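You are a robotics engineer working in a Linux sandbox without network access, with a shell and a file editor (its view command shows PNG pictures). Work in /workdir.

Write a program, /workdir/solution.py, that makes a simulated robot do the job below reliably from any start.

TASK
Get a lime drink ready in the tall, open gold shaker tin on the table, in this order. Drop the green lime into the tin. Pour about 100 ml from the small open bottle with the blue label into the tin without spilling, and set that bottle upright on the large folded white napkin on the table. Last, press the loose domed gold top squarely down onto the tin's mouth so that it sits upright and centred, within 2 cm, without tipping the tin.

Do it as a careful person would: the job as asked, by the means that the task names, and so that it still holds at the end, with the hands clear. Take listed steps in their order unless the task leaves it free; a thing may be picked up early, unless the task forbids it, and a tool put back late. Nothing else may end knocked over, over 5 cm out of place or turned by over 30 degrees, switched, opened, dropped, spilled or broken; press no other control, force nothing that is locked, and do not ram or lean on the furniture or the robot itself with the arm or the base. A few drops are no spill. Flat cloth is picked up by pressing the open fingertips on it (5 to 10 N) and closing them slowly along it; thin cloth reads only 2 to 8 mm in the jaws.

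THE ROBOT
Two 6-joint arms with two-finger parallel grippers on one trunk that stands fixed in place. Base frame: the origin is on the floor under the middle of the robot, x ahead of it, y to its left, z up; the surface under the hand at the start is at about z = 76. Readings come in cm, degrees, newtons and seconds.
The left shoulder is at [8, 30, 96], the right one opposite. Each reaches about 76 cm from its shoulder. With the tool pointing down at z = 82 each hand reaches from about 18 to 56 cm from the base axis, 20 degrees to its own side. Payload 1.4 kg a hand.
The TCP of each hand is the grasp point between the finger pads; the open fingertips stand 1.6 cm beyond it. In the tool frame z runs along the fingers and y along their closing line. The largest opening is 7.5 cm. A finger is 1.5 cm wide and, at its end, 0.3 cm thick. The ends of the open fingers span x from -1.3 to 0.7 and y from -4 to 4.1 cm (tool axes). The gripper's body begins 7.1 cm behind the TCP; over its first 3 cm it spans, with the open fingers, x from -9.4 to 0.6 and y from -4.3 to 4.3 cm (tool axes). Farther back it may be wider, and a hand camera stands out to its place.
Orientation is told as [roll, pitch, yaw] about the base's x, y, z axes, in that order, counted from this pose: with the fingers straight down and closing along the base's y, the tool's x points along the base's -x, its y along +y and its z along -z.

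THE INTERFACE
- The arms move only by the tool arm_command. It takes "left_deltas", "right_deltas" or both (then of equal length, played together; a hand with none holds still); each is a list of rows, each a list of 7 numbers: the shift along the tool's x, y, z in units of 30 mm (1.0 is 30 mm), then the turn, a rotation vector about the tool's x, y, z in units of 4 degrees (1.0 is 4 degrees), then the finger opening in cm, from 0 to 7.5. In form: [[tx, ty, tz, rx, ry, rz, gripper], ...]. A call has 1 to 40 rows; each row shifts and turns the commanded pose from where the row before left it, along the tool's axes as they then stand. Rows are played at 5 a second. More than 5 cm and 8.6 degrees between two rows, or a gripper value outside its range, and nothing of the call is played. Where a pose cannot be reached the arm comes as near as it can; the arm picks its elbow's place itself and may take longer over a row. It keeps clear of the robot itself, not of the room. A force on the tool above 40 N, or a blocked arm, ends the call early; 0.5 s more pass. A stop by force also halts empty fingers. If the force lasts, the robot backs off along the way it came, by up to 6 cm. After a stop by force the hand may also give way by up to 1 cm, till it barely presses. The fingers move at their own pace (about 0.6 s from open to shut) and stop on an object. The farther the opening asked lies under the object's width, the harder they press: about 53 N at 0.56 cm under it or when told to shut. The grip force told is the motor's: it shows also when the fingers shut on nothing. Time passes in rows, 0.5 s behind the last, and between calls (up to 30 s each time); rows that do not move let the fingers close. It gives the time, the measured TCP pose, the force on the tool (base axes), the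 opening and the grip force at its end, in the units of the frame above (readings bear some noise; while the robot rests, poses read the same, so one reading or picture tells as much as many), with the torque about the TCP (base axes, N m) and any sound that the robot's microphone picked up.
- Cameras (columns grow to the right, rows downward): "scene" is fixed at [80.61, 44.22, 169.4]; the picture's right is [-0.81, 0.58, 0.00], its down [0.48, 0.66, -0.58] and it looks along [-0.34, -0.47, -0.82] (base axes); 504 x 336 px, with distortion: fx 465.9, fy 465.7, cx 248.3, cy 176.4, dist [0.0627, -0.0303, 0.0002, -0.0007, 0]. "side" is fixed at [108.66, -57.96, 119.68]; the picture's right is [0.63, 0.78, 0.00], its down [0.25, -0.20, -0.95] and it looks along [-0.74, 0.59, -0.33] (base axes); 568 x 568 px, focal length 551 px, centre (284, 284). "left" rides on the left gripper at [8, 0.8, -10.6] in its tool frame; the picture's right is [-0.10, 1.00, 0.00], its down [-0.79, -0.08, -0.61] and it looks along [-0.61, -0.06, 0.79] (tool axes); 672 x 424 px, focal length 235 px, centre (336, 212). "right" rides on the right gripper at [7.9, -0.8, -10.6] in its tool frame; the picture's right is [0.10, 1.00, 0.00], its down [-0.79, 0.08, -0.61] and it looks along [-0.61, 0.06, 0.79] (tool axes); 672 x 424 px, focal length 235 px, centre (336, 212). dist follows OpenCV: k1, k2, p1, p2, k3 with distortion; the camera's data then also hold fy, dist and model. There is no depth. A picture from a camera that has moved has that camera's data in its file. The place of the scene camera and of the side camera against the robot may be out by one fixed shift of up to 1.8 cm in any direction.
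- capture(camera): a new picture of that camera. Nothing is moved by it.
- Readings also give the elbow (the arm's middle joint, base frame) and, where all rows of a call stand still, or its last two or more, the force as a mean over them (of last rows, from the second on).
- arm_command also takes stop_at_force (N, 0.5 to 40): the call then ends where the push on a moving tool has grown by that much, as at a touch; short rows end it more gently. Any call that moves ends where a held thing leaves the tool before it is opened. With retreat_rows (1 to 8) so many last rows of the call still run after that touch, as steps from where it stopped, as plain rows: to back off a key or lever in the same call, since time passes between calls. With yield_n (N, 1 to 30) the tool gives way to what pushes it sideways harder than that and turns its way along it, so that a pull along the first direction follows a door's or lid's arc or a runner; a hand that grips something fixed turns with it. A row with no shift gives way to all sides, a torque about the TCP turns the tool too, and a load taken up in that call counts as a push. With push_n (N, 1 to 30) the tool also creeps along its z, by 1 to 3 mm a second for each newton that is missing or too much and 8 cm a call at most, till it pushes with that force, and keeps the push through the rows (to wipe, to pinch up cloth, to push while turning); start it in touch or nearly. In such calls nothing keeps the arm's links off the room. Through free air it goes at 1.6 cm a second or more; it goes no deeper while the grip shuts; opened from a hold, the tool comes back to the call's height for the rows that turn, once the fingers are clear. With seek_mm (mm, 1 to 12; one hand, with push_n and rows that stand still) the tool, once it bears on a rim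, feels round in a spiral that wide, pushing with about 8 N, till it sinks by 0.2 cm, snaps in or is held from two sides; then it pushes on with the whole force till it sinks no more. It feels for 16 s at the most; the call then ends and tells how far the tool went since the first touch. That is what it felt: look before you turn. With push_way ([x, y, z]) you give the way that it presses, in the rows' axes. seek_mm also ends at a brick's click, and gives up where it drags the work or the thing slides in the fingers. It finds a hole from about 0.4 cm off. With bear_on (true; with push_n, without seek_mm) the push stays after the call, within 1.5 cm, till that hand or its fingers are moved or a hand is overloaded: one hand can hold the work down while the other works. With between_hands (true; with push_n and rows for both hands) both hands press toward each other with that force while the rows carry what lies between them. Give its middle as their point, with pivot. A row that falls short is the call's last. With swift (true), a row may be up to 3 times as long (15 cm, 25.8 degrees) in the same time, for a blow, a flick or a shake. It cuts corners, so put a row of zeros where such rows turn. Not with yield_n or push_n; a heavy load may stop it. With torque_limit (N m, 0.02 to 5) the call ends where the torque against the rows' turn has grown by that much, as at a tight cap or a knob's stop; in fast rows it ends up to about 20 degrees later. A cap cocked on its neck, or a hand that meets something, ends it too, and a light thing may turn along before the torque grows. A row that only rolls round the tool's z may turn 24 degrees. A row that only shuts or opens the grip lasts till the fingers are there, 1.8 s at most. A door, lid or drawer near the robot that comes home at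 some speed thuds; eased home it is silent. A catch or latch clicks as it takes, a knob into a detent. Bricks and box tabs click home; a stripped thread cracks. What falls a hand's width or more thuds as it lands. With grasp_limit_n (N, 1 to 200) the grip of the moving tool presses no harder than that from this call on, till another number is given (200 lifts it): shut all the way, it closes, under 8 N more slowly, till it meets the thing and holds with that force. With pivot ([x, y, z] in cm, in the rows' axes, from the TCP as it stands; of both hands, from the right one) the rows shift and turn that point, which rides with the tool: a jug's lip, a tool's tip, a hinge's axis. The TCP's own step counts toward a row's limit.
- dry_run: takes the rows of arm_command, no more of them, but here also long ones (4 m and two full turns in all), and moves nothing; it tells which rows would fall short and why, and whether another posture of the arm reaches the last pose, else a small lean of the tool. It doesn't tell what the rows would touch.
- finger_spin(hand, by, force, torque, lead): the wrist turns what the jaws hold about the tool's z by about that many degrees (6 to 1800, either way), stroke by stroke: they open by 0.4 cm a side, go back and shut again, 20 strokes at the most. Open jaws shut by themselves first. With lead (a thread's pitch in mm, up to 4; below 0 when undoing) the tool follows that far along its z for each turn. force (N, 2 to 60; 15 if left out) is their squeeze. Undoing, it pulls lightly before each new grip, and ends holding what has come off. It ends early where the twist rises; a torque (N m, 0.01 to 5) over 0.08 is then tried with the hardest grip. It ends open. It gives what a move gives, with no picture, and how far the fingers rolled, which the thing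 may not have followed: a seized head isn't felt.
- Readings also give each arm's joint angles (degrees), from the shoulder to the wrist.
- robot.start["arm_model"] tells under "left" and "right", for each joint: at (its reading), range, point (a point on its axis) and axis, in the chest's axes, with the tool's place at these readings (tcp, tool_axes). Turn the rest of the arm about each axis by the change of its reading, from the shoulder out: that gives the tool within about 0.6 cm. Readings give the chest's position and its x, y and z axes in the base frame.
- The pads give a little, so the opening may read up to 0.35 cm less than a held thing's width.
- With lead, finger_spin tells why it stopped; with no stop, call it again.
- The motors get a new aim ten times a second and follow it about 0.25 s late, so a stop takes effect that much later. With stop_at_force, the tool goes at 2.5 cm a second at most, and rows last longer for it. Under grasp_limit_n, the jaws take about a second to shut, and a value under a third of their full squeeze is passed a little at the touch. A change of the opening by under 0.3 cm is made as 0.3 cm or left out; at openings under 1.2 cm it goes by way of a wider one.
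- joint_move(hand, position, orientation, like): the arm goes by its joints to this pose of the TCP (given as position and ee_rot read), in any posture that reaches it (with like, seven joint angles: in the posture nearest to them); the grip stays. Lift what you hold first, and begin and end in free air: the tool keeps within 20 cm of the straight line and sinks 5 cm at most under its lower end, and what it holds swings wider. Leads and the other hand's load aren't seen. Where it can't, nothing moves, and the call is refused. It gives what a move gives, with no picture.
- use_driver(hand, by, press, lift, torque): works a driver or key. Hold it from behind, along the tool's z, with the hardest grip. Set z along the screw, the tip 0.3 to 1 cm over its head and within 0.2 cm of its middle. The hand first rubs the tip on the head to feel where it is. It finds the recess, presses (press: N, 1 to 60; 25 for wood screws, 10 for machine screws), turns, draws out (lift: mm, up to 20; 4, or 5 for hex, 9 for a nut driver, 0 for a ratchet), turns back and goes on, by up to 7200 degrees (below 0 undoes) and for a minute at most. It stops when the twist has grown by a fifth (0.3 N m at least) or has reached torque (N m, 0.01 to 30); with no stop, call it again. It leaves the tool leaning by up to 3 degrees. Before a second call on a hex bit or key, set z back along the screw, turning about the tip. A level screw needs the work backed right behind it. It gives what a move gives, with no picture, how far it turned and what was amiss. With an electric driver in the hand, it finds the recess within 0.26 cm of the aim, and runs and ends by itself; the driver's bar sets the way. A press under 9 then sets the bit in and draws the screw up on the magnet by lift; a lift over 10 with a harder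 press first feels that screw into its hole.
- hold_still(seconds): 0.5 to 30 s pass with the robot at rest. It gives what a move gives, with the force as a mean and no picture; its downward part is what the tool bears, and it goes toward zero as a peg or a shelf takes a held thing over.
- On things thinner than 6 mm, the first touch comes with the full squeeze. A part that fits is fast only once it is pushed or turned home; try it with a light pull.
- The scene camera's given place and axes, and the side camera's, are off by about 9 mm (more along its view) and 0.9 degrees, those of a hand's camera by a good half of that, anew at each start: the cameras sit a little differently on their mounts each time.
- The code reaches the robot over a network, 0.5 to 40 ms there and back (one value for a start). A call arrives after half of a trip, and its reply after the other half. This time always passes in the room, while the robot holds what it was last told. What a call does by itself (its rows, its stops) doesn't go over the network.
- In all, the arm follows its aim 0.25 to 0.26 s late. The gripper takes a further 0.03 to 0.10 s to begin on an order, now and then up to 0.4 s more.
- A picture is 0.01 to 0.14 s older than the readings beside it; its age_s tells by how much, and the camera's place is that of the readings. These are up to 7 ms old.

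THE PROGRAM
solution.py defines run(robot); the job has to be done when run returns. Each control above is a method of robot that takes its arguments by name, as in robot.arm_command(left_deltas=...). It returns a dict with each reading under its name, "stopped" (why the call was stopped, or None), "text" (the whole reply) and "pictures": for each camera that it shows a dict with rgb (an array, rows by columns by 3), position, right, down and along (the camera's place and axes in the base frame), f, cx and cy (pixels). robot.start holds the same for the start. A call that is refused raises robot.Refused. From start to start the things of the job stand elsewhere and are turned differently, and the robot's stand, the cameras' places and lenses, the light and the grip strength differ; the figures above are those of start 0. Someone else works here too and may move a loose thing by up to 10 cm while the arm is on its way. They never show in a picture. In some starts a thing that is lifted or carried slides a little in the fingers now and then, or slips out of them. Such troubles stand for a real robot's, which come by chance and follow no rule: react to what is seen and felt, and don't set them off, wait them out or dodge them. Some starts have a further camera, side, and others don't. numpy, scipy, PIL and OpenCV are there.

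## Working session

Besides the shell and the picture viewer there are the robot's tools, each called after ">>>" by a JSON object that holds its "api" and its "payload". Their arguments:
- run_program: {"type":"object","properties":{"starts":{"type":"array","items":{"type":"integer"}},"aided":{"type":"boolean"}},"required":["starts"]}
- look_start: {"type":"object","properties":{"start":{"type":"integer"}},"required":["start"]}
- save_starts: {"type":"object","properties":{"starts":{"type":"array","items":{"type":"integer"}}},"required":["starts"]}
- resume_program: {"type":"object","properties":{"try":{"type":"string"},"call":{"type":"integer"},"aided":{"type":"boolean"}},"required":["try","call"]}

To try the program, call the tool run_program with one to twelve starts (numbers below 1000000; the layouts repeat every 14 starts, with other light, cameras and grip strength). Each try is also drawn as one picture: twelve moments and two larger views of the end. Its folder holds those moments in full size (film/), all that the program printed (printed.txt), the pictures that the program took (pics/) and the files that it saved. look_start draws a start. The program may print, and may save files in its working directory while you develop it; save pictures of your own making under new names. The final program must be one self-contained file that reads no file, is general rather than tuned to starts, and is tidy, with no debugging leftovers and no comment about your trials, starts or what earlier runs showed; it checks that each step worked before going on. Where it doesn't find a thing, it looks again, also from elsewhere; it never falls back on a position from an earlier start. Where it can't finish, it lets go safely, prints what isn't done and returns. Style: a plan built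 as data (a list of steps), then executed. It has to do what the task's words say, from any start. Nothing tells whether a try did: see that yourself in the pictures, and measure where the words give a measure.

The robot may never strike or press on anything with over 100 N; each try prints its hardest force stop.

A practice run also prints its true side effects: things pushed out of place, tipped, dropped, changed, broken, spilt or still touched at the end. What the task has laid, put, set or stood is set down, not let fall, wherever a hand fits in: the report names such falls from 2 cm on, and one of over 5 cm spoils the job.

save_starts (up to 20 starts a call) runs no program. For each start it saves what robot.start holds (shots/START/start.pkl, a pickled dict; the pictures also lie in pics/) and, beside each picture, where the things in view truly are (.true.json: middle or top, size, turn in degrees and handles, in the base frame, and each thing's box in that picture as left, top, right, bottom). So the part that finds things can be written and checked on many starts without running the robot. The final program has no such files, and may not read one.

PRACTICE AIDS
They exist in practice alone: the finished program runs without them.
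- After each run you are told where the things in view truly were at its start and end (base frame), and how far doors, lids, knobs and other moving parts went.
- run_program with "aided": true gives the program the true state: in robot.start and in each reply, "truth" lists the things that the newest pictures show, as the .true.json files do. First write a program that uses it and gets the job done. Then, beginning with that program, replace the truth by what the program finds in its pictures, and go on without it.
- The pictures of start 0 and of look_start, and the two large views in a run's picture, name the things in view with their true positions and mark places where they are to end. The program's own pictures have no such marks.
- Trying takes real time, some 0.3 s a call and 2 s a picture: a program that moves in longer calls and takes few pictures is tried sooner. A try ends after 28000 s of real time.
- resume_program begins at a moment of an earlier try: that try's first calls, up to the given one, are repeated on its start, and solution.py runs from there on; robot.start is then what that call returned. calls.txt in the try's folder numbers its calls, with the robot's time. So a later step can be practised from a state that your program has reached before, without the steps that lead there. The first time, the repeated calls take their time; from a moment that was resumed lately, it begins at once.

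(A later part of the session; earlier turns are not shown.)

```bash
cd /workdir; mkdir -p tools out; cat > tools/montage.py <<'E'
import sys, cv2, numpy as np
def montage(imgs, cols, labels=None, scale=1.0):
    imgs=[cv2.resize(i,None,fx=scale,fy=scale,interpolation=cv2.INTER_AREA if scale<1 else cv2.INTER_CUBIC) for i in imgs]
    h=max(i.shape[0] for i in imgs); w=max(i.shape[1] for i in imgs)
    rows=(len(imgs)+cols-1)//cols
    M=np.zeros((rows*h,cols*w,3),np.uint8)
    for k,i in enumerate(imgs):
        r,c=divmod(k,cols); M[r*h:r*h+i.shape[0],c*w:c*w+i.shape[1]]=i
        if labels: cv2.putText(M,str(labels[k]),(c*w+4,r*h+16),0,0.55,(0,255,255),2)
    return M
if __name__=='__main__':
    out=sys.argv[1]; cols=int(sys.argv[2]); sc=float(sys.argv[3]); fs=sys.argv[4:]
    cv2.imwrite(out,montage([cv2.imread(f) for f in fs],cols,[f.replace('pics/','').replace('.png','')[-22:] for f in fs],sc))
E
python3 tools/montage.py out/m1.png 3 1.0 shots/{0,1,2,3,4,5,6,7,8}/pics/000_scene.png
python3 tools/montage.py out/m2.png 3 1.0 shots/{9,10,11,12,13,14,15,16,17}/pics/000_scene.png
python3 -c "
import json,glob,pickle
for s in range(20):
    things={}
    for f in sorted(glob.glob(f'shots/{s}/pics/*.true.json')):
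        j=json.load(open(f))
        for t in j['things']:
            things[t['name']]=t
    d=pickle.load(open(f'shots/{s}/start.pkl','rb'))
    print(s,len(d['pictures']),d['left_position'],d['right_position'],*[(n[:6],things[n]['centre'][:2]) for n in ['lime','cocktail shaker','soda water bottle','folded napkin','shaker top']], things.get('dip dish',{}).get('centre'))
    for c in ['scene','side']:
        p=d['pictures'][c]; print('      ',c,p['position'],p['along'].round(2),p['f'],p['rgb'].shape)
"
```

```text
0 4 [39.76, 29.69, 88.47] [39.66, -30.17, 88.42] ('lime', [51.0, 6.4]) ('cockta', [62.5, 4.5]) ('soda w', [48.7, -12.5]) ('folded', [64.0, -15.0]) ('shaker', [44.0, 29.8]) [67.0, -31.0, 78.0]
       scene [ 80.61  44.22 169.4 ] [-0.34 -0.47 -0.82] 465.9 (336, 504, 3)
       side [108.66 -57.96 119.68] [-0.74  0.59 -0.33] 551.0 (568, 568, 3)
1 4 [39.87, 30.17, 88.58] [39.79, -30.27, 88.45] ('lime', [34.3, 17.2]) ('cockta', [43.4, -4.8]) ('soda w', [32.1, -24.5]) ('folded', [65.0, -7.2]) ('shaker', [48.9, 22.8]) [62.0, -36.0, 78.0]
       scene [ 90.39 -91.66 225.8 ] [-0.29  0.53 -0.8 ] 465.9 (336, 504, 3)
       side [  13.39 -112.12  139.44] [ 0.25  0.91 -0.34] 780.3 (568, 568, 3)
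2 4 [39.42, 29.79, 88.87] [39.37, -30.25, 88.42] ('lime', [48.1, 10.6]) ('cockta', [42.9, -6.3]) ('soda w', [35.4, -18.2]) ('folded', [63.0, -15.3]) ('shaker', [44.4, 21.7]) [62.0, -41.0, 78.0]
       scene [114.1  -33.96 197.19] [-0.57  0.27 -0.77] 465.9 (336, 504, 3)
       side [ -29.54 -130.29  162.49] [ 0.49  0.78 -0.39] 780.3 (568, 568, 3)
3 4 [39.64, 29.84, 88.51] [39.71, -30.21, 88.42] ('lime', [34.5, -2.9]) ('cockta', [51.3, -0.1]) ('soda w', [41.5, -19.2]) ('folded', [69.2, -16.1]) ('shaker', [50.4, 22.4]) [62.0, -36.0, 78.0]
       scene [ 96.42 -30.28 171.2 ] [-0.47  0.28 -0.84] 320.7 (336, 504, 3)
       side [ 83.85  82.43 113.62] [-0.42 -0.9  -0.15] 780.3 (568, 568, 3)
4 4 [39.66, 29.8, 88.48] [39.39, -30.29, 88.43] ('lime', [47.3, 15.7]) ('cockta', [48.0, -4.9]) ('soda w', [44.0, -20.9]) ('folded', [77.0, -18.6]) ('shaker', [60.0, 10.7]) [72.0, -41.0, 78.0]
       scene [120.04 -92.6  160.71] [-0.52  0.64 -0.56] 455.6 (336, 504, 3)
       side [ 82.14  83.97 128.57] [-0.32 -0.9  -0.3 ] 603.0 (568, 568, 3)
5 4 [39.7, 29.77, 88.55] [39.93, -30.08, 88.46] ('lime', [41.1, -1.5]) ('cockta', [59.3, 4.1]) ('soda w', [52.2, -25.5]) ('folded', [72.8, -14.3]) ('shaker', [49.4, 23.8]) [72.0, -36.0, 78.0]
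       scene [ 73.63  52.41 171.14] [-0.22 -0.54 -0.81] 465.9 (336, 504, 3)
       side [111.58 -60.17 130.97] [-0.69  0.55 -0.47] 535.9 (568, 568, 3)
6 4 [39.7, 29.84, 88.56] [39.77, -30.06, 88.46] ('lime', [43.6, 9.6]) ('cockta', [45.1, -11.6]) ('soda w', [55.7, -10.6]) ('folded', [76.6, -17.2]) ('shaker', [56.3, 19.4]) [72.0, -41.0, 78.0]
       scene [ 75.33 -67.37 160.75] [-0.27  0.59 -0.76] 363.3 (336, 504, 3)
       side [114.97 149.11 145.92] [-0.39 -0.88 -0.27] 780.3 (568, 568, 3)
7 4 [39.75, 30.26, 88.5] [39.68, -29.83, 88.47] ('lime', [50.9, 13.1]) ('cockta', [44.9, 0.5]) ('soda w', [51.2, -24.8]) ('folded', [70.4, -10.9]) ('shaker', [65.3, 8.6]) [67.0, -36.0, 78.0]
       scene [ 53.3   51.16 171.72] [-0.09 -0.56 -0.82] 465.9 (336, 504, 3)
       side [104.49 -62.45 129.63] [-0.6   0.67 -0.44] 545.9 (568, 568, 3)
8 4 [39.36, 30.3, 89.36] [39.71, -30.03, 88.44] ('lime', [42.8, 4.9]) ('cockta', [52.0, 5.0]) ('soda w', [42.1, -16.6]) ('folded', [70.5, -3.1]) ('shaker', [53.4, 26.3]) [67.0, -31.0, 78.0]
       scene [ 67.82  55.08 163.9 ] [-0.2  -0.57 -0.79] 439.7 (336, 504, 3)
       side [ 89.39 -67.18 132.38] [-0.44  0.78 -0.45] 594.4 (568, 568, 3)
9 4 [39.68, 30.05, 88.51] [39.75, -30.11, 88.46] ('lime', [48.7, 18.7]) ('cockta', [54.8, -2.7]) ('soda w', [44.9, -18.0]) ('folded', [74.2, -13.9]) ('shaker', [62.0, 14.1]) [72.0, -36.0, 78.0]
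       scene [ 82.67  52.26 166.57] [-0.35 -0.58 -0.74] 465.9 (336, 504, 3)
       side [ 66.54  86.77 113.78] [-0.2  -0.97 -0.17] 628.1 (568, 568, 3)
10 4 [39.34, 30.12, 89.08] [30.73, -29.81, 88.48] ('lime', [42.8, 10.6]) ('cockta', [46.1, -9.0]) ('soda w', [46.1, -24.6]) ('folded', [68.6, -16.6]) ('shaker', [57.7, 7.8]) [67.0, -41.0, 78.0]
       scene [  88.04 -120.22  206.56] [-0.24  0.67 -0.7 ] 465.9 (336, 504, 3)
       side [ 93.22 -77.   113.98] [-0.56  0.79 -0.26] 566.3 (568, 568, 3)
11 4 [39.83, 29.98, 88.57] [30.35, -30.03, 88.43] ('lime', [41.0, 21.6]) ('cockta', [45.5, 0.6]) ('soda w', [39.6, -24.8]) ('folded', [63.7, -8.5]) ('shaker', [62.9, 10.5]) [67.0, -36.0, 78.0]
       scene [ 83.72 -61.83 145.  ] [-0.46  0.64 -0.61] 336.4 (336, 504, 3)
       side [ 117.86 -139.79  129.71] [-0.45  0.87 -0.21] 780.3 (568, 568, 3)
12 4 [39.72, 29.72, 88.56] [39.37, -30.27, 88.48] ('lime', [47.6, 23.5]) ('cockta', [63.9, -0.4]) ('soda w', [49.5, -4.2]) ('folded', [69.0, -20.0]) ('shaker', [66.0, 14.2]) [72.0, -36.0, 78.0]
       scene [ 66.06 -69.23 156.53] [-0.13  0.69 -0.71] 369.9 (336, 504, 3)
       side [ 79.22  83.72 115.1 ] [-0.36 -0.91 -0.18] 613.7 (568, 568, 3)
13 4 [39.82, 30.4, 88.57] [39.9, -29.93, 88.43] ('lime', [46.3, 1.1]) ('cockta', [54.8, -16.9]) ('soda w', [54.6, -33.0]) ('folded', [78.1, -19.0]) ('shaker', [51.1, 18.5]) [72.0, -41.0, 78.0]
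       scene [129.35 -91.17 221.01] [-0.43  0.45 -0.78] 465.9 (336, 504, 3)
       side [  72.09 -124.98  129.01] [-0.16  0.95 -0.27] 780.3 (568, 568, 3)
14 4 [39.78, 29.92, 88.47] [39.68, -30.07, 88.4] ('lime', [51.0, 6.4]) ('cockta', [62.5, 4.5]) ('soda w', [48.7, -12.5]) ('folded', [64.0, -15.0]) ('shaker', [44.0, 29.8]) [67.0, -31.0, 78.0]
       scene [107.94 -68.42 180.23] [-0.46  0.51 -0.73] 465.9 (336, 504, 3)
       side [ 70.2   79.45 133.19] [-0.24 -0.88 -0.42] 709.3 (568, 568, 3)
15 4 [39.86, 30.16, 88.72] [39.78, -30.11, 88.56] ('lime', [34.3, 17.2]) ('cockta', [43.4, -4.8]) ('soda w', [32.1, -24.5]) ('folded', [65.0, -7.2]) ('shaker', [48.9, 22.8]) [62.0, -36.0, 78.0]
       scene [ 56.95 -85.69 186.68] [-0.1   0.66 -0.74] 465.9 (336, 504, 3)
       side [  1.15 154.12 129.42] [ 0.23 -0.96 -0.19] 780.3 (568, 568, 3)
16 4 [39.57, 29.92, 88.83] [39.55, -30.35, 88.45] ('lime', [48.1, 10.6]) ('cockta', [42.9, -6.3]) ('soda w', [35.4, -18.2]) ('folded', [63.0, -15.3]) ('shaker', [44.4, 21.7]) [62.0, -41.0, 78.0]
       scene [ 72.92  69.7  146.3 ] [-0.28 -0.8  -0.53] 442.8 (336, 504, 3)
       side [  4.27  72.74 125.16] [ 0.37 -0.86 -0.34] 780.3 (568, 568, 3)
17 4 [39.68, 30.28, 88.53] [39.72, -29.89, 88.42] ('lime', [34.5, -2.9]) ('cockta', [51.3, -0.1]) ('soda w', [41.5, -19.2]) ('folded', [69.2, -16.1]) ('shaker', [50.4, 22.4]) [62.0, -36.0, 78.0]
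       scene [ 130.86 -119.17  180.86] [-0.51  0.66 -0.54] 465.9 (336, 504, 3)
       side [ 2.0000e-02 -7.2290e+01  1.3695e+02] [ 0.5   0.77 -0.4 ] 551.5 (568, 568, 3)
18 4 [39.7, 29.91, 88.55] [39.36, -30.29, 88.45] ('lime', [47.3, 15.7]) ('cockta', [48.0, -4.9]) ('soda w', [44.0, -20.9]) ('folded', [77.0, -18.6]) ('shaker', [60.0, 10.7]) [72.0, -41.0, 78.0]
       scene [ 93.88 -55.13 164.79] [-0.42  0.46 -0.78] 307.7 (336, 504, 3)
       side [ 110.2  -109.6   137.19] [-0.47  0.82 -0.32] 780.3 (568, 568, 3)
19 4 [39.71, 29.89, 88.58] [39.91, -30.08, 88.46] ('lime', [41.1, -1.5]) ('cockta', [59.3, 4.1]) ('soda w', [52.2, -25.5]) ('folded', [72.8, -14.3]) ('shaker', [49.4, 23.8]) [72.0, -36.0, 78.0]
       scene [102.13 -52.77 153.82] [-0.53  0.48 -0.7 ] 318.6 (336, 504, 3)
       side [  88.62 -117.68  124.67] [-0.28  0.94 -0.21] 780.3 (568, 568, 3)
```

View /workdir/out/m1.png

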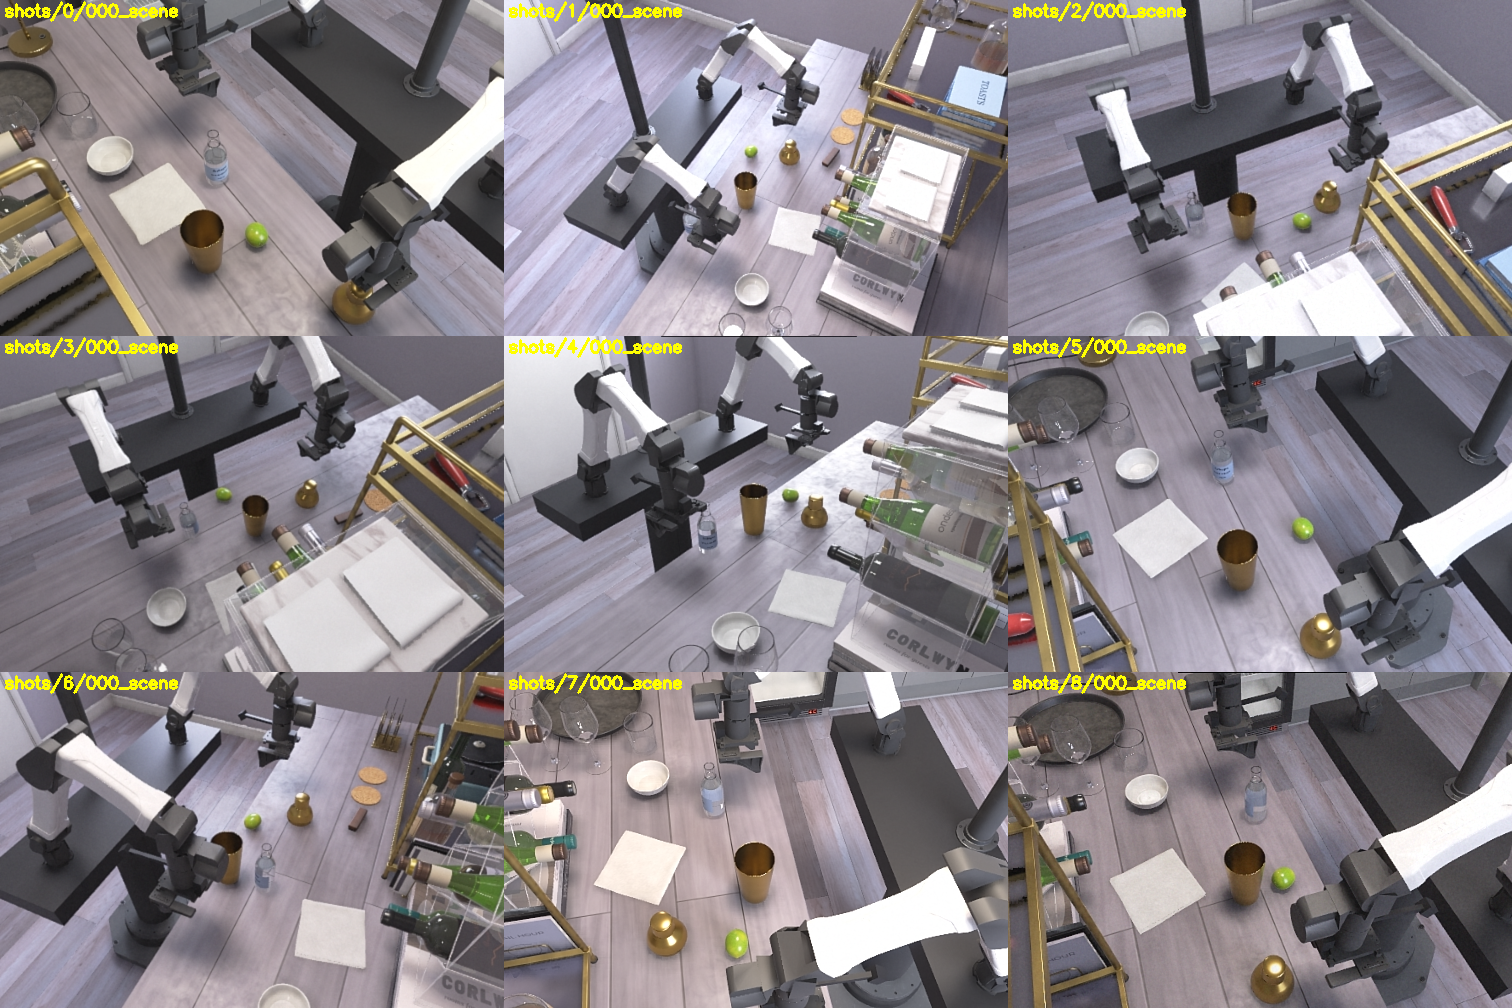

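View /workdir/out/m2.png

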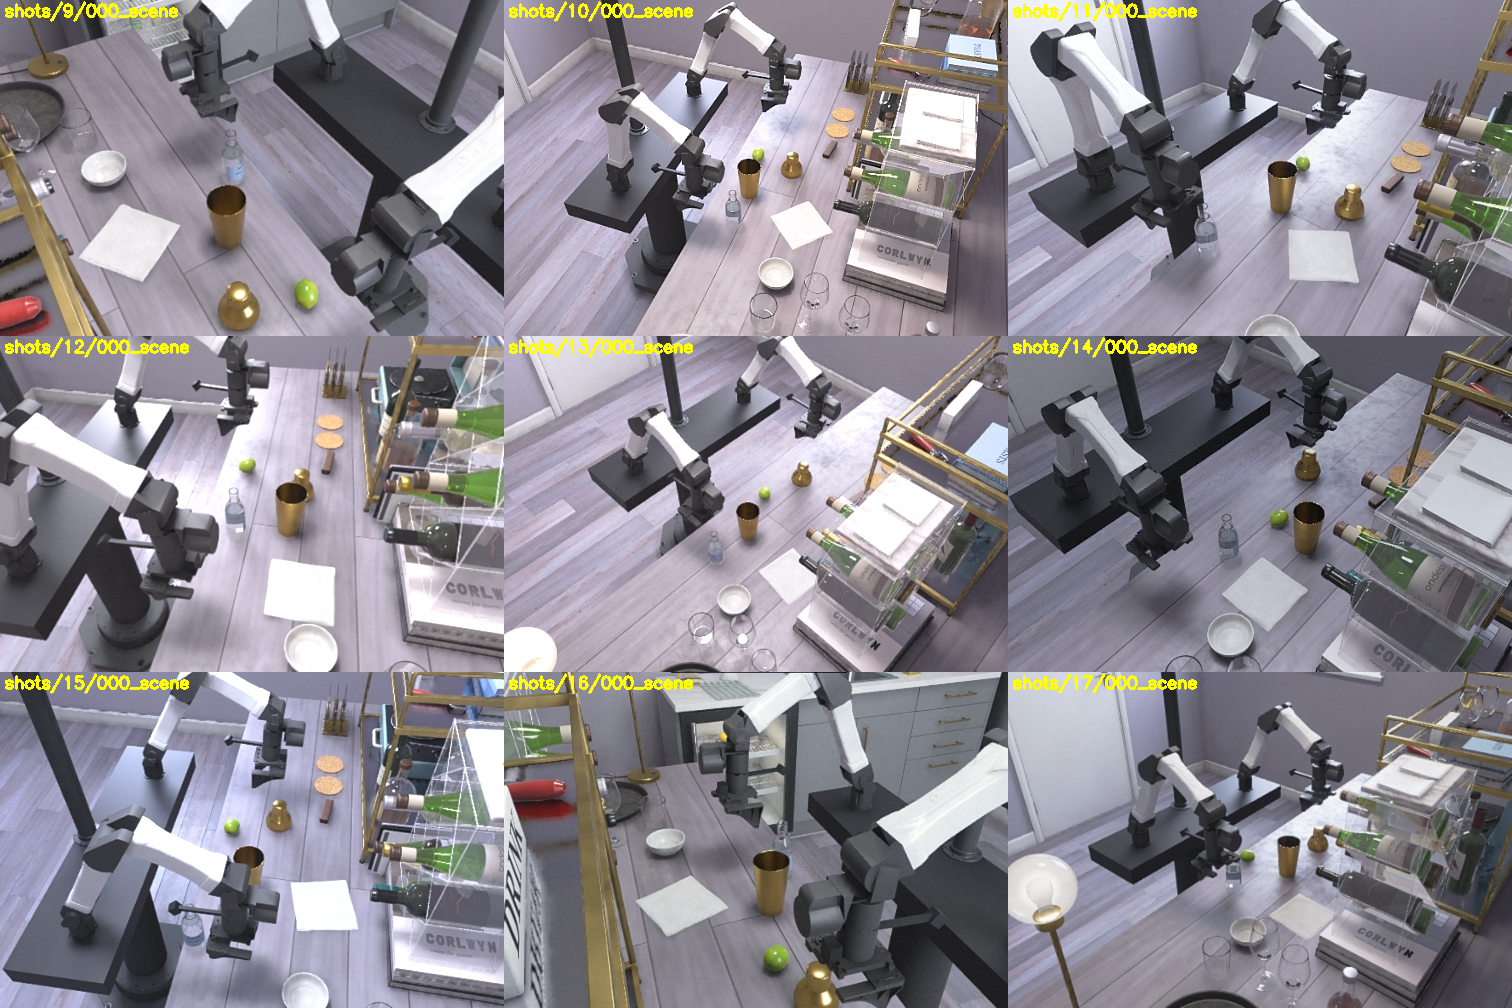

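```bash
cd /workdir; python3 tools/montage.py out/m1.png 4 0.7 shots/{1,2,3,4,5,6,7,8,9,10,11,12}/pics/000_side.png
python3 tools/montage.py out/m2.png 3 0.75 shots/{1,2,3,4,6,10,11,12,13}/pics/000_right.png
```

```text
(no output)
```

View /workdir/out/m1.png

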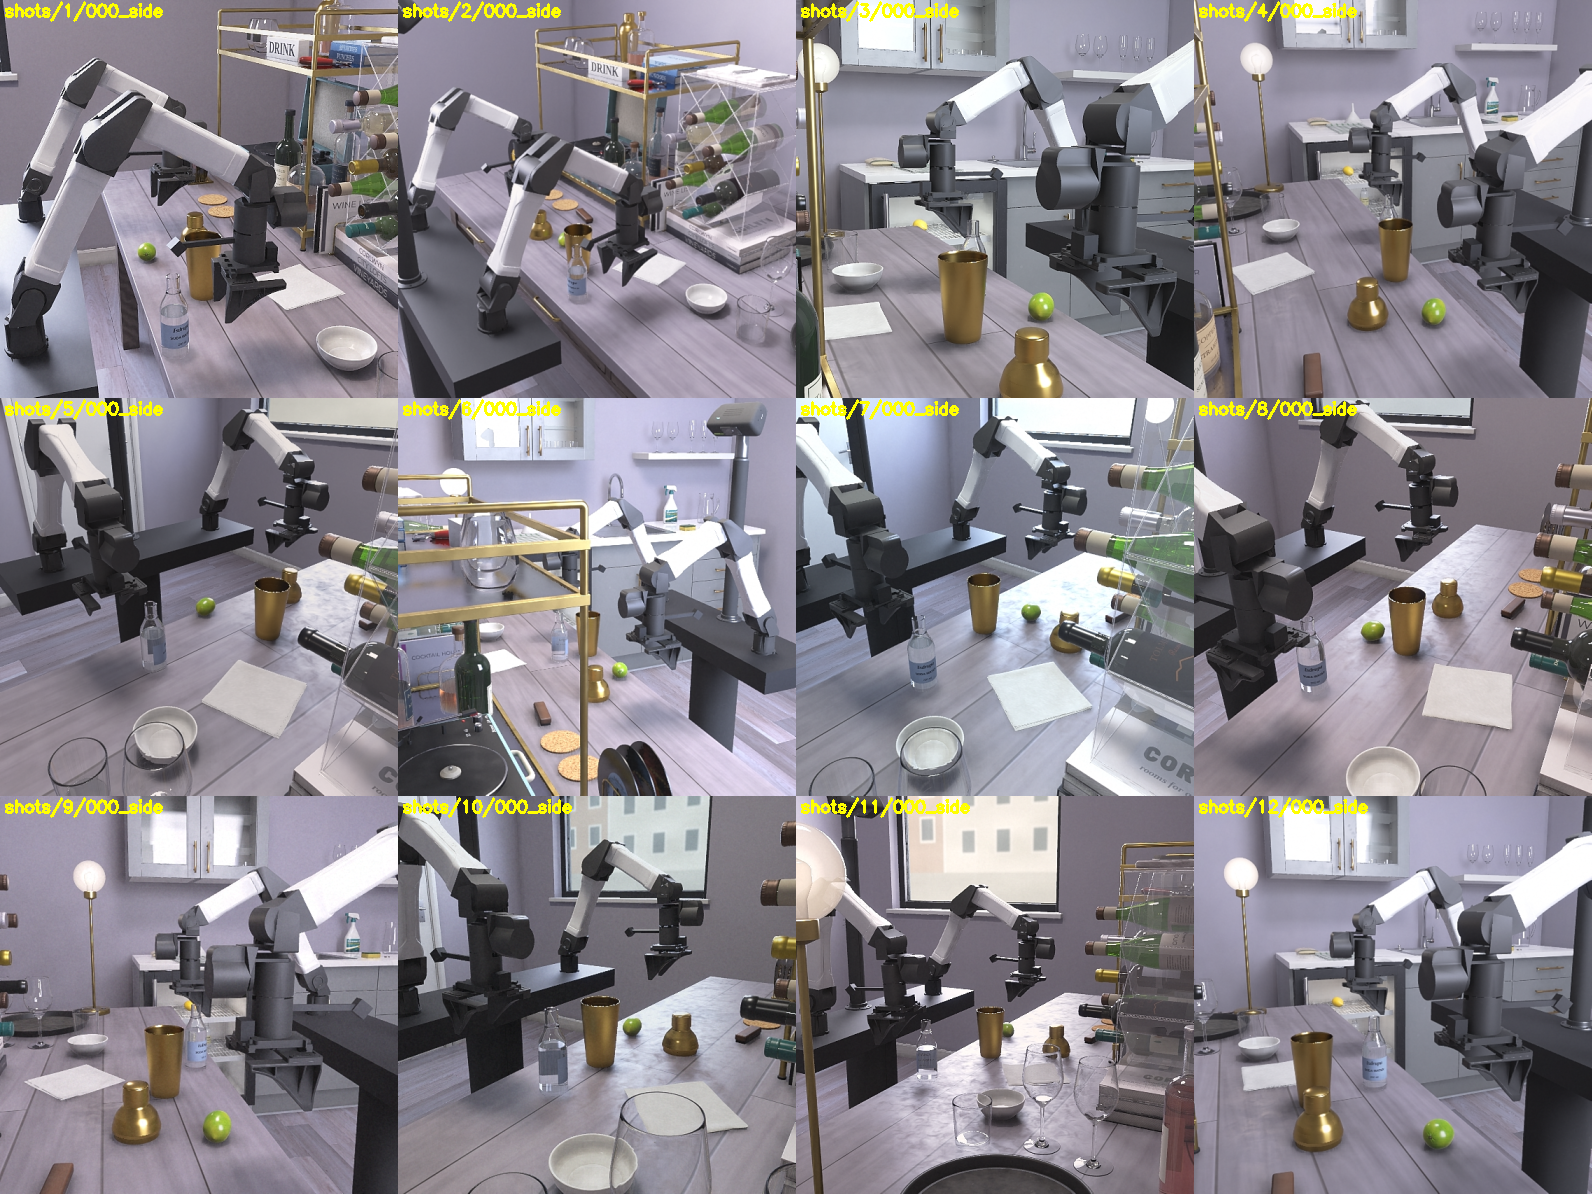

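View /workdir/out/m2.png

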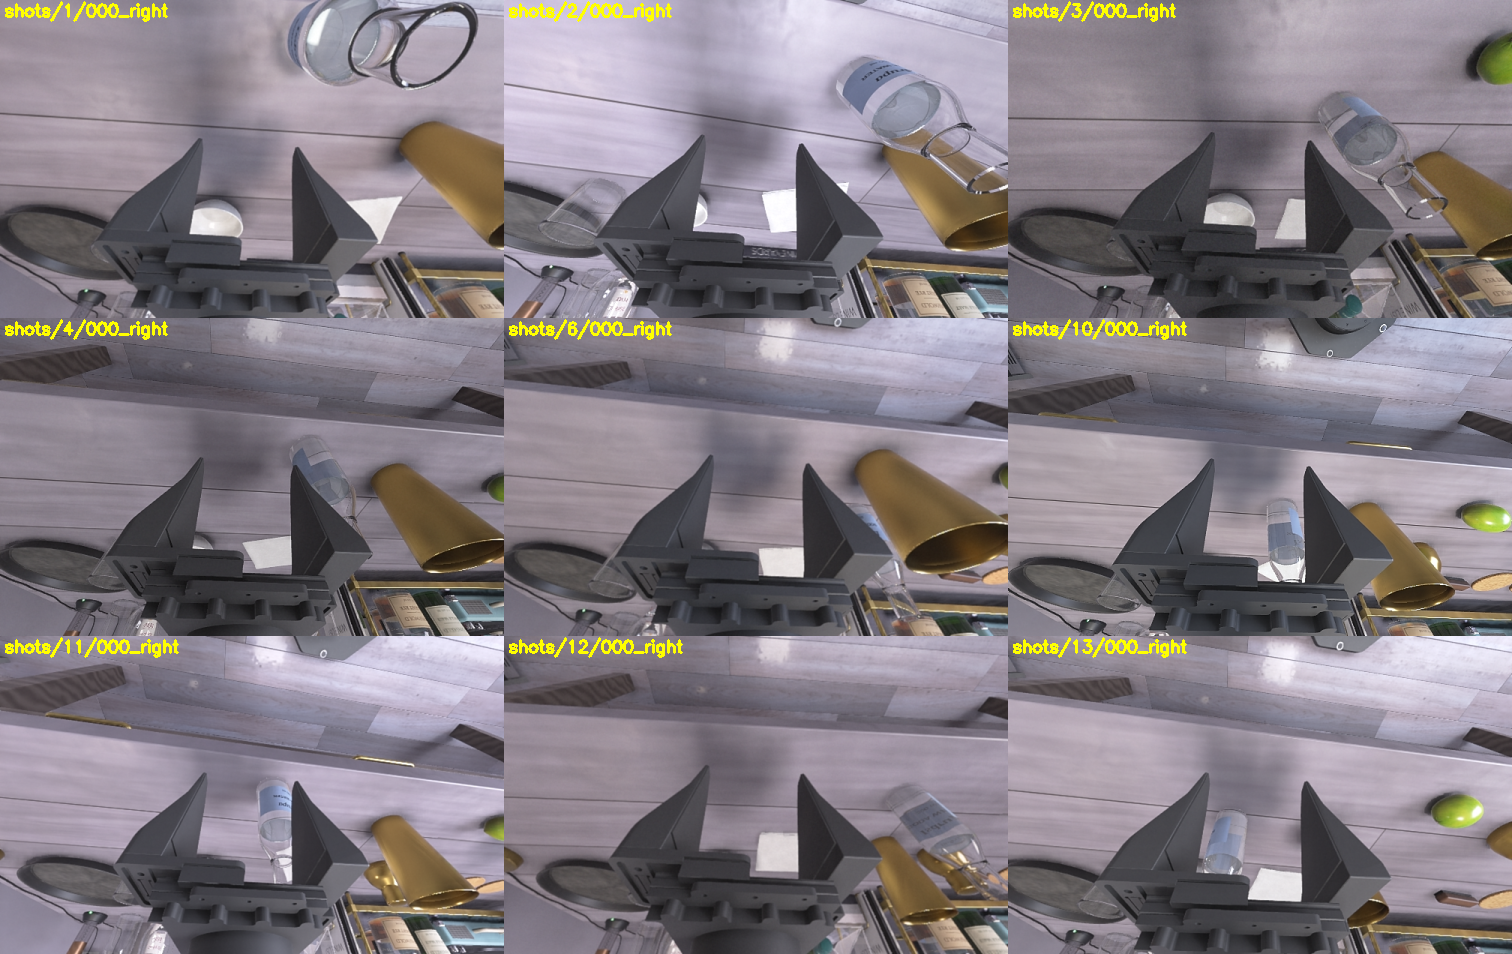

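```bash
cd /workdir; cat > tools/common.py <<'E'
import json,glob,pickle,numpy as np,cv2
np.set_printoptions(precision=2, suppress=True, linewidth=160)
def load(s):
    d=pickle.load(open(f'shots/{s}/start.pkl','rb'))
    things={}; boxes={}
    for f in sorted(glob.glob(f'shots/{s}/pics/*.true.json')):
        j=json.load(open(f)); cam=f.split('_')[-1].split('.')[0]
        for t in j['things']:
            things[t['name']]=t
            if 'box' in t: boxes[cam,t['name']]=t['box']
    return d,things,boxes
def proj(p,P):
    R=np.array([p['right'],p['down'],p['along']]); q=(np.atleast_2d(P)-p['position'])@R.T
    x=q[:,0]/q[:,2]; y=q[:,1]/q[:,2]
    if 'dist' in p:
        k1,k2,p1,p2,k3=p['dist']; r2=x*x+y*y; f=1+k1*r2+k2*r2*r2+k3*r2**3
        x,y=x*f+2*p1*x*y+p2*(r2+2*x*x), y*f+p1*(r2+2*y*y)+2*p2*x*y
    return np.c_[p['cx']+p['f']*x,p['cy']+p.get('fy',p['f'])*y]
E
python3 -c "
import sys; sys.path.insert(0,'tools')
from common import *
for s in range(14):
    d,T,B=load(s)
    o=[]
    for c in ['scene','side','left','right']:
        if (c,'lime') in B:
            b=B[c,'lime']; o.append((c,(np.array([b[0]+b[2],b[1]+b[3]])/2-proj(d['pictures'][c],T['lime']['centre'])[0]).round(1).tolist()))
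    print(s,o, [(k,v['f'],v.get('dist')) for k,v in d['pictures'].items() if k in('left','right')])
"
python3 - <<'E'
import sys; sys.path.insert(0,'/workdir/tools')
from common import *
from montage import montage
ims=[]
for s,c,n in [(1,'side','soda water bottle'),(10,'side','soda water bottle'),(7,'side','soda water bottle'),(0,'side','soda water bottle'),(12,'side','soda water bottle'),(3,'side','cocktail shaker'),(9,'side','shaker top'),(12,'side','shaker top')]:
    d,T,B=load(s); b=B[c,n]; im=d['pictures'][c]['rgb'][:,:,::-1]
    cx,cy=(b[0]+b[2])//2,(b[1]+b[3])//2
    im=cv2.copyMakeBorder(im,100,100,100,100,0)
    ims.append(cv2.resize(im[cy+100-75:cy+100+75,cx+100-48:cx+100+48],None,fx=4,fy=4,interpolation=cv2.INTER_CUBIC))
cv2.imwrite('out/m1.png',montage(ims,4))
E
```

```text
0 [('scene', [-0.9, -3.8]), ('side', [-6.8, -3.1]), ('left', [6.9, 6.7]), ('right', [1.7, 0.3])] [('right', 234.8, None), ('left', 234.8, None)]
1 [('scene', [-9.0, -1.3]), ('side', [0.9, 0.7]), ('left', [-9.4, -7.0])] [('right', 234.8, None), ('left', 234.8, None)]
2 [('scene', [4.0, -2.1]), ('side', [-8.2, -3.9]), ('left', [1.8, -12.1])] [('right', 234.8, None), ('left', 234.8, None)]
3 [('scene', [-2.2, -0.7]), ('side', [-0.7, 2.0]), ('right', [-18.7, -36.5])] [('right', 234.8, None), ('left', 234.8, None)]
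4 [('scene', [3.0, -4.6]), ('side', [-7.1, -11.5]), ('left', [4.1, -6.8]), ('right', [-44.4, -16.7])] [('right', 234.8, None), ('left', 234.8, None)]
5 [('scene', [7.2, 0.7]), ('side', [1.7, -5.0]), ('left', [-10.2, -5.7]), ('right', [0.5, -9.4])] [('right', 234.8, None), ('left', 234.8, None)]
6 [('scene', [-4.6, 2.1]), ('side', [-4.6, -2.8]), ('left', [-3.7, 0.0]), ('right', [-19.6, 5.9])] [('right', 234.8, None), ('left', 234.8, None)]
7 [('scene', [1.5, -6.8]), ('side', [-0.3, -6.0]), ('left', [-12.3, -1.8])] [('right', 234.8, None), ('left', 234.8, None)]
8 [('scene', [-3.2, -3.4]), ('side', [0.8, -9.5]), ('left', [-24.8, 5.9]), ('right', [-2.4, 7.3])] [('right', 234.8, None), ('left', 234.8, None)]
9 [('scene', [0.9, -7.9]), ('side', [-5.9, -5.9]), ('left', [-8.4, -5.4])] [('right', 234.8, None), ('left', 234.8, None)]
10 [('scene', [0.2, -9.0]), ('side', [1.1, -1.0]), ('left', [-20.6, -20.5]), ('right', [11.7, 8.9])] [('right', 234.8, None), ('left', 234.8, None)]
11 [('scene', [4.5, -1.6]), ('side', [-4.4, -2.5]), ('left', [2.3, 4.6]), ('right', [-59.8, -6.7])] [('right', 234.8, None), ('left', 234.8, None)]
12 [('scene', [3.2, -9.7]), ('side', [5.2, -1.2]), ('left', [9.9, -2.1])] [('right', 234.8, None), ('left', 234.8, None)]
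13 [('scene', [2.4, -1.4]), ('side', [-1.8, -6.2]), ('left', [-7.9, -19.9]), ('right', [1.1, 10.5])] [('right', 234.8, None), ('left', 234.8, None)]
```

View /workdir/out/m1.png

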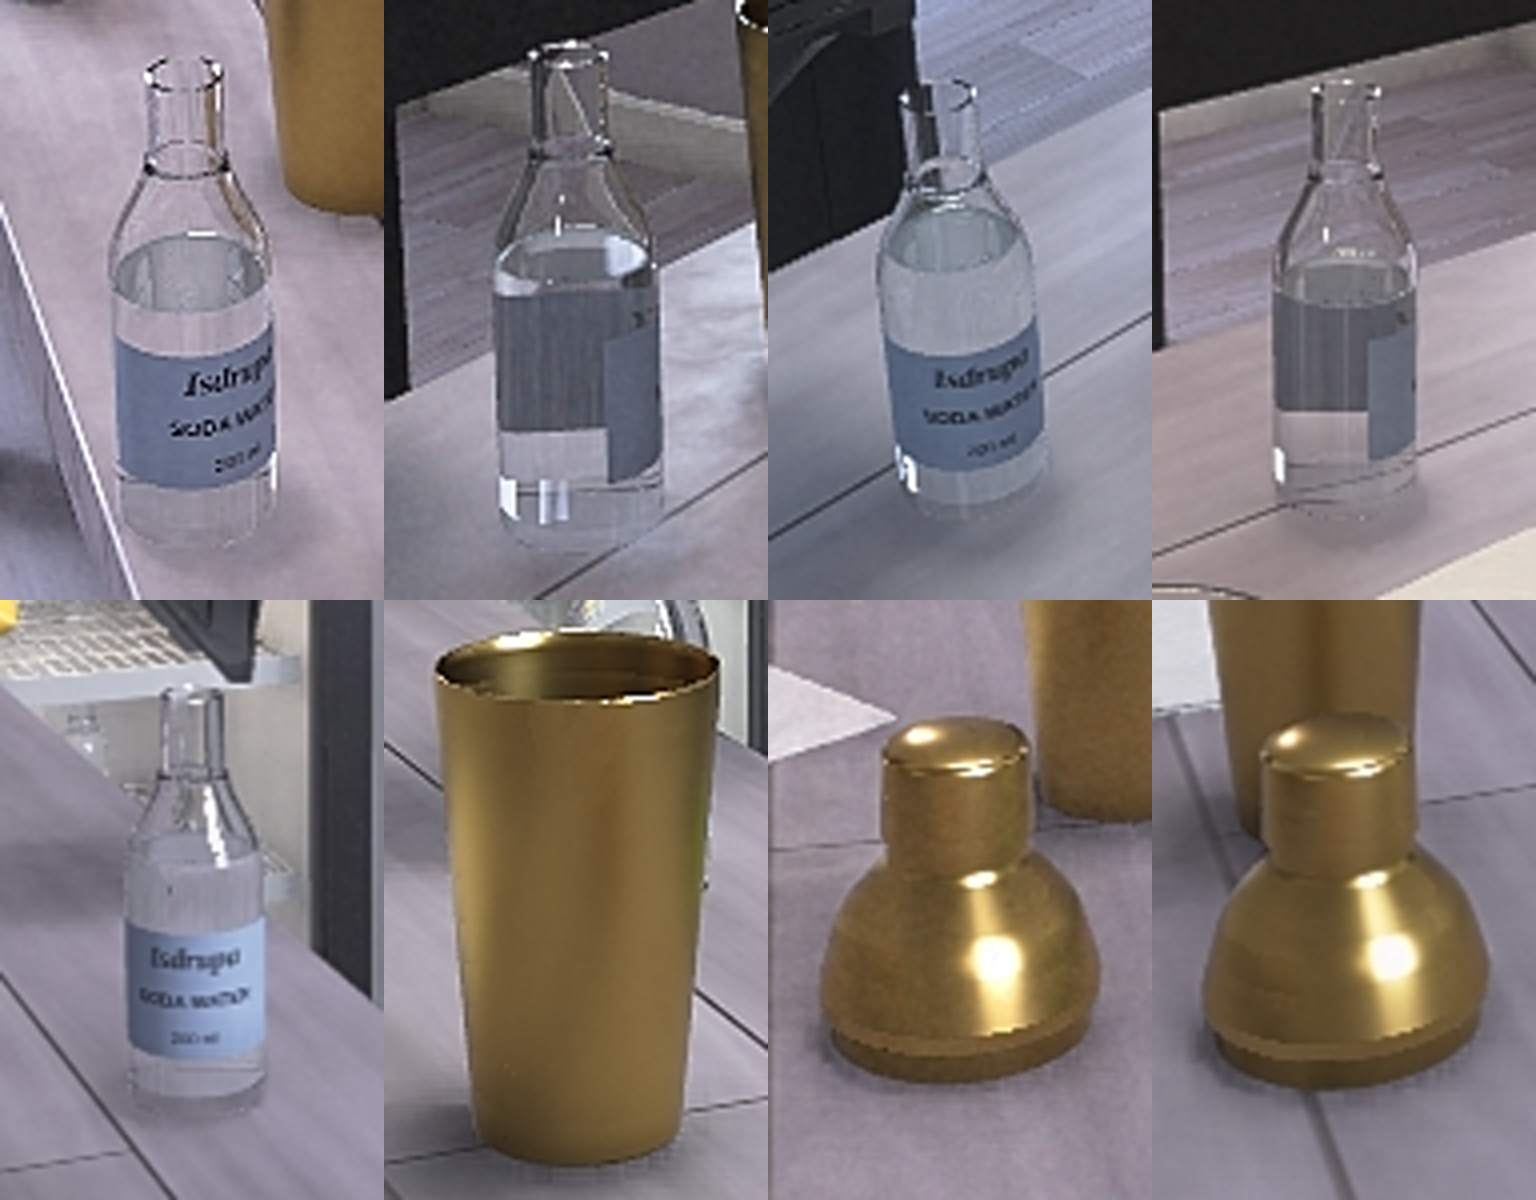

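```bash
cd /workdir; cat > solution.py <<'E'
import numpy as np, pickle, time
def brief(r):
    return {k:(v if k not in('pictures','truth','text','arm_model') else None) for k,v in r.items()}
def run(robot):
    print([m for m in dir(robot) if not m.startswith('_')])
    print(robot.start['truth'])
    up=[0,0,-1,0,0,0,7.5]
    t=time.time()
    r=robot.arm_command(left_deltas=[up]*4,right_deltas=[up]*4)
    print(time.time()-t, r['text']); print(r.keys(), type(r['pictures']), list(r['pictures']))
    r=robot.hold_still(seconds=1); print(r['text'])
    r=robot.arm_command(right_deltas=[[0,0,0,0,0,0,7.5]]); print(r['text'])
    r=robot.arm_command(right_deltas=[[0,0,0,0,0,0,7.5]]); print(r['right_position'])
    for i in range(6):
        r=robot.arm_command(right_deltas=[[0,0,0.1,0,0,0,7.5]]); print(r['time_s'],r['right_position'],r['right_ee_rot'],r['right_ft_force'])
    for i in range(6):
        r=robot.arm_command(right_deltas=[[0,0,-0.1,0,0,0,7.5]]); print(r['time_s'],r['right_position'],r['right_ee_rot'],r['right_ft_force'])
    for i in range(6):
        r=robot.arm_command(right_deltas=[[0,0.1,0,0,0,0,7.5]]); print(r['time_s'],r['right_position'],r['right_ee_rot'],r['right_ft_force'])
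    for i in range(6):
        r=robot.arm_command(right_deltas=[[0,-0.1,0,0,0,0,7.5]]); print(r['time_s'],r['right_position'],r['right_ee_rot'],r['right_ft_force'])
    for i in range(6):
        r=robot.arm_command(right_deltas=[[0,0,0,0,0,0.1,7.5]]); print(r['time_s'],r['right_position'],r['right_ee_rot'],r['right_ft_force'])
    for i in range(6):
        r=robot.arm_command(right_deltas=[[0,0,0,0,0,-0.1,7.5]]); print(r['time_s'],r['right_position'],r['right_ee_rot'],r['right_ft_force'])
    t=time.time()
    c=robot.capture(camera='right'); print(time.time()-t,c.keys(), c['text'], list(c['pictures']))
    d=robot.dry_run(right_deltas=[[-20,0,0,0,0,0,7.5]]); print(d)
    d=robot.dry_run(right_deltas=[[-2,0,0,0,0,0,7.5]]); print(d)
E
```

```text
(no output)
```

>>> {"api": "run_program", "payload": {"starts": [0], "aided": true}}

```text
start 0: the program ran to its end; ended at 31 s after 43 calls; force stops 0; side effects: none; picture: runs/002_start0/film.png
truly, at the start (base frame, cm): lime middle [51.0, 6.4, 78.3], turned 76.0 degrees; cocktail shaker middle [62.5, 4.5, 83.1], turned 108.0 degrees; soda water bottle middle [48.7, -12.5, 84.1], turned 171.0 degrees; folded napkin middle [64.0, -15.0, 76.3], turned -90.0 degrees; shaker top middle [44.0, 29.8, 80.6], turned -12.0 degrees; dip dish middle [67.0, -31.0, 78.0], turned -90.0 degrees; record brush middle [69.0, 35.0, 77.1], turned -98.0 degrees; tumbler middle [68.0, -46.0, 80.6], turned -90.0 degrees; wine glass middle [81.0, -41.0, 86.2], turned -90.0 degrees; coaster middle [69.0, 61.0, 76.3], turned -90.0 degrees
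truly, at the end (base frame, cm): lime middle [51.0, 6.4, 78.3], turned 76.0 degrees; cocktail shaker middle [62.5, 4.5, 83.1], turned 108.0 degrees; soda water bottle middle [48.7, -12.5, 84.1], turned 171.0 degrees; folded napkin middle [64.0, -15.0, 76.3], turned -90.0 degrees; shaker top middle [44.0, 29.8, 80.6], turned -12.0 degrees; dip dish middle [67.0, -31.0, 78.0], turned -90.0 degrees; record brush middle [69.0, 35.0, 77.1], turned -98.0 degrees; tumbler middle [68.0, -46.0, 80.6], turned -90.0 degrees; coaster middle [69.0, 49.0, 76.3], turned -80.0 degrees
me': 'shaker top', 'centre': [44.0, 29.8, 80.6], 'size': [8.6, 8.4, 9.3], 'yaw': -12.0, 'tilt': 0, 'foot_top_z': [76.0, 85.3], 'handles': [[44.0, 29.8, 83.7]]}, {'name': 'dip dish', 'centre': [67.0, -31.0, 78.0], 'size': [11.0, 10.7, 4.0], 'yaw': -90.0, 'tilt': 0, 'foot_top_z': [76.0, 80.0]}, {'name': 'record brush', 'centre': [69.0, 35.0, 77.1], 'size': [10.0, 3.0, 2.2], 'yaw': -98.0, 'tilt': 0, 'foot_top_z': [76.0, 78.2]}, {'name': 'tumbler', 'centre': [68.0, -46.0, 80.6], 'size': [8.0, 7.8, 9.2], 'yaw': -90.0, 'tilt': 0, 'foot_top_z': [76.0, 85.2]}, {'name': 'coaster', 'centre': [69.0, 49.0, 76.3], 'size': [10.0, 10.0, 0.6], 'yaw': -80.0, 'tilt': 0, 'foot_top_z': [76.0, 76.6]}], 'pictures': {}}
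{'stopped': None, 'text': 'right hand would fall short: row 1 (row 1: joint 4 at its end (1 is at the shoulder); short by 4.9 cm and 0.0 degrees; no clear posture reaches the last pose from here; it does with the tool turned by [11.0, -11.0, 0.0] degrees about the base axes)', 'right hand would fall short': 'row 1 (row 1: joint 4 at its end (1 is at the shoulder); short by 4.9 cm and 0.0 degrees; no clear posture reaches the last pose from here; it does with the tool turned by [11.0, -11.0, 0.0] degrees about the base axes)', 'truth': [{'name': 'lime', 'centre': [51.0, 6.4, 78.3], 'size': [5.9, 4.8, 4.6], 'yaw': 76.0, 'tilt': 0, 'foot_top_z': [76.0, 80.6]}, {'name': 'cocktail shaker', 'centre': [62.5, 4.5, 83.1], 'size': [8.4, 8.2, 14.2], 'yaw': 108.0, 'tilt': 0, 'foot_top_z': [76.0, 90.2]}, {'name': 'soda water bottle', 'centre': [48.7, -12.5, 84.1], 'size': [5.4, 5.4, 16.2], 'yaw': 171.0, 'tilt': 0, 'foot_top_z': [76.0, 92.2]}, {'name': 'folded napkin', 'centre': [64.0, -15.0, 76.3], 'size': [16.6, 16.6, 0.6], 'yaw': -90.0, 'tilt': 0, 'foot_top_z': [76.0, 76.7]}, {'name': 'shaker top', 'centre': [44.0, 29.8, 80.6], 'size': [8.6, 8.4, 9.3], 'yaw': -12.0, 'tilt': 0, 'foot_top_z': [76.0, 85.3], 'handles': [[44.0, 29.8, 83.7]]}, {'name': 'dip dish', 'centre': [67.0, -31.0, 78.0], 'size': [11.0, 10.7, 4.0], 'yaw': -90.0, 'tilt': 0, 'foot_top_z': [76.0, 80.0]}, {'name': 'record brush', 'centre': [69.0, 35.0, 77.1], 'size': [10.0, 3.0, 2.2], 'yaw': -98.0, 'tilt': 0, 'foot_top_z': [76.0, 78.2]}, {'name': 'tumbler', 'centre': [68.0, -46.0, 80.6], 'size': [8.0, 7.8, 9.2], 'yaw': -90.0, 'tilt': 0, 'foot_top_z': [76.0, 85.2]}, {'name': 'coaster', 'centre': [69.0, 49.0, 76.3], 'size': [10.0, 10.0, 0.6], 'yaw': -80.0, 'tilt': 0, 'foot_top_z': [76.0, 76.6]}], 'pictures': {}}
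```

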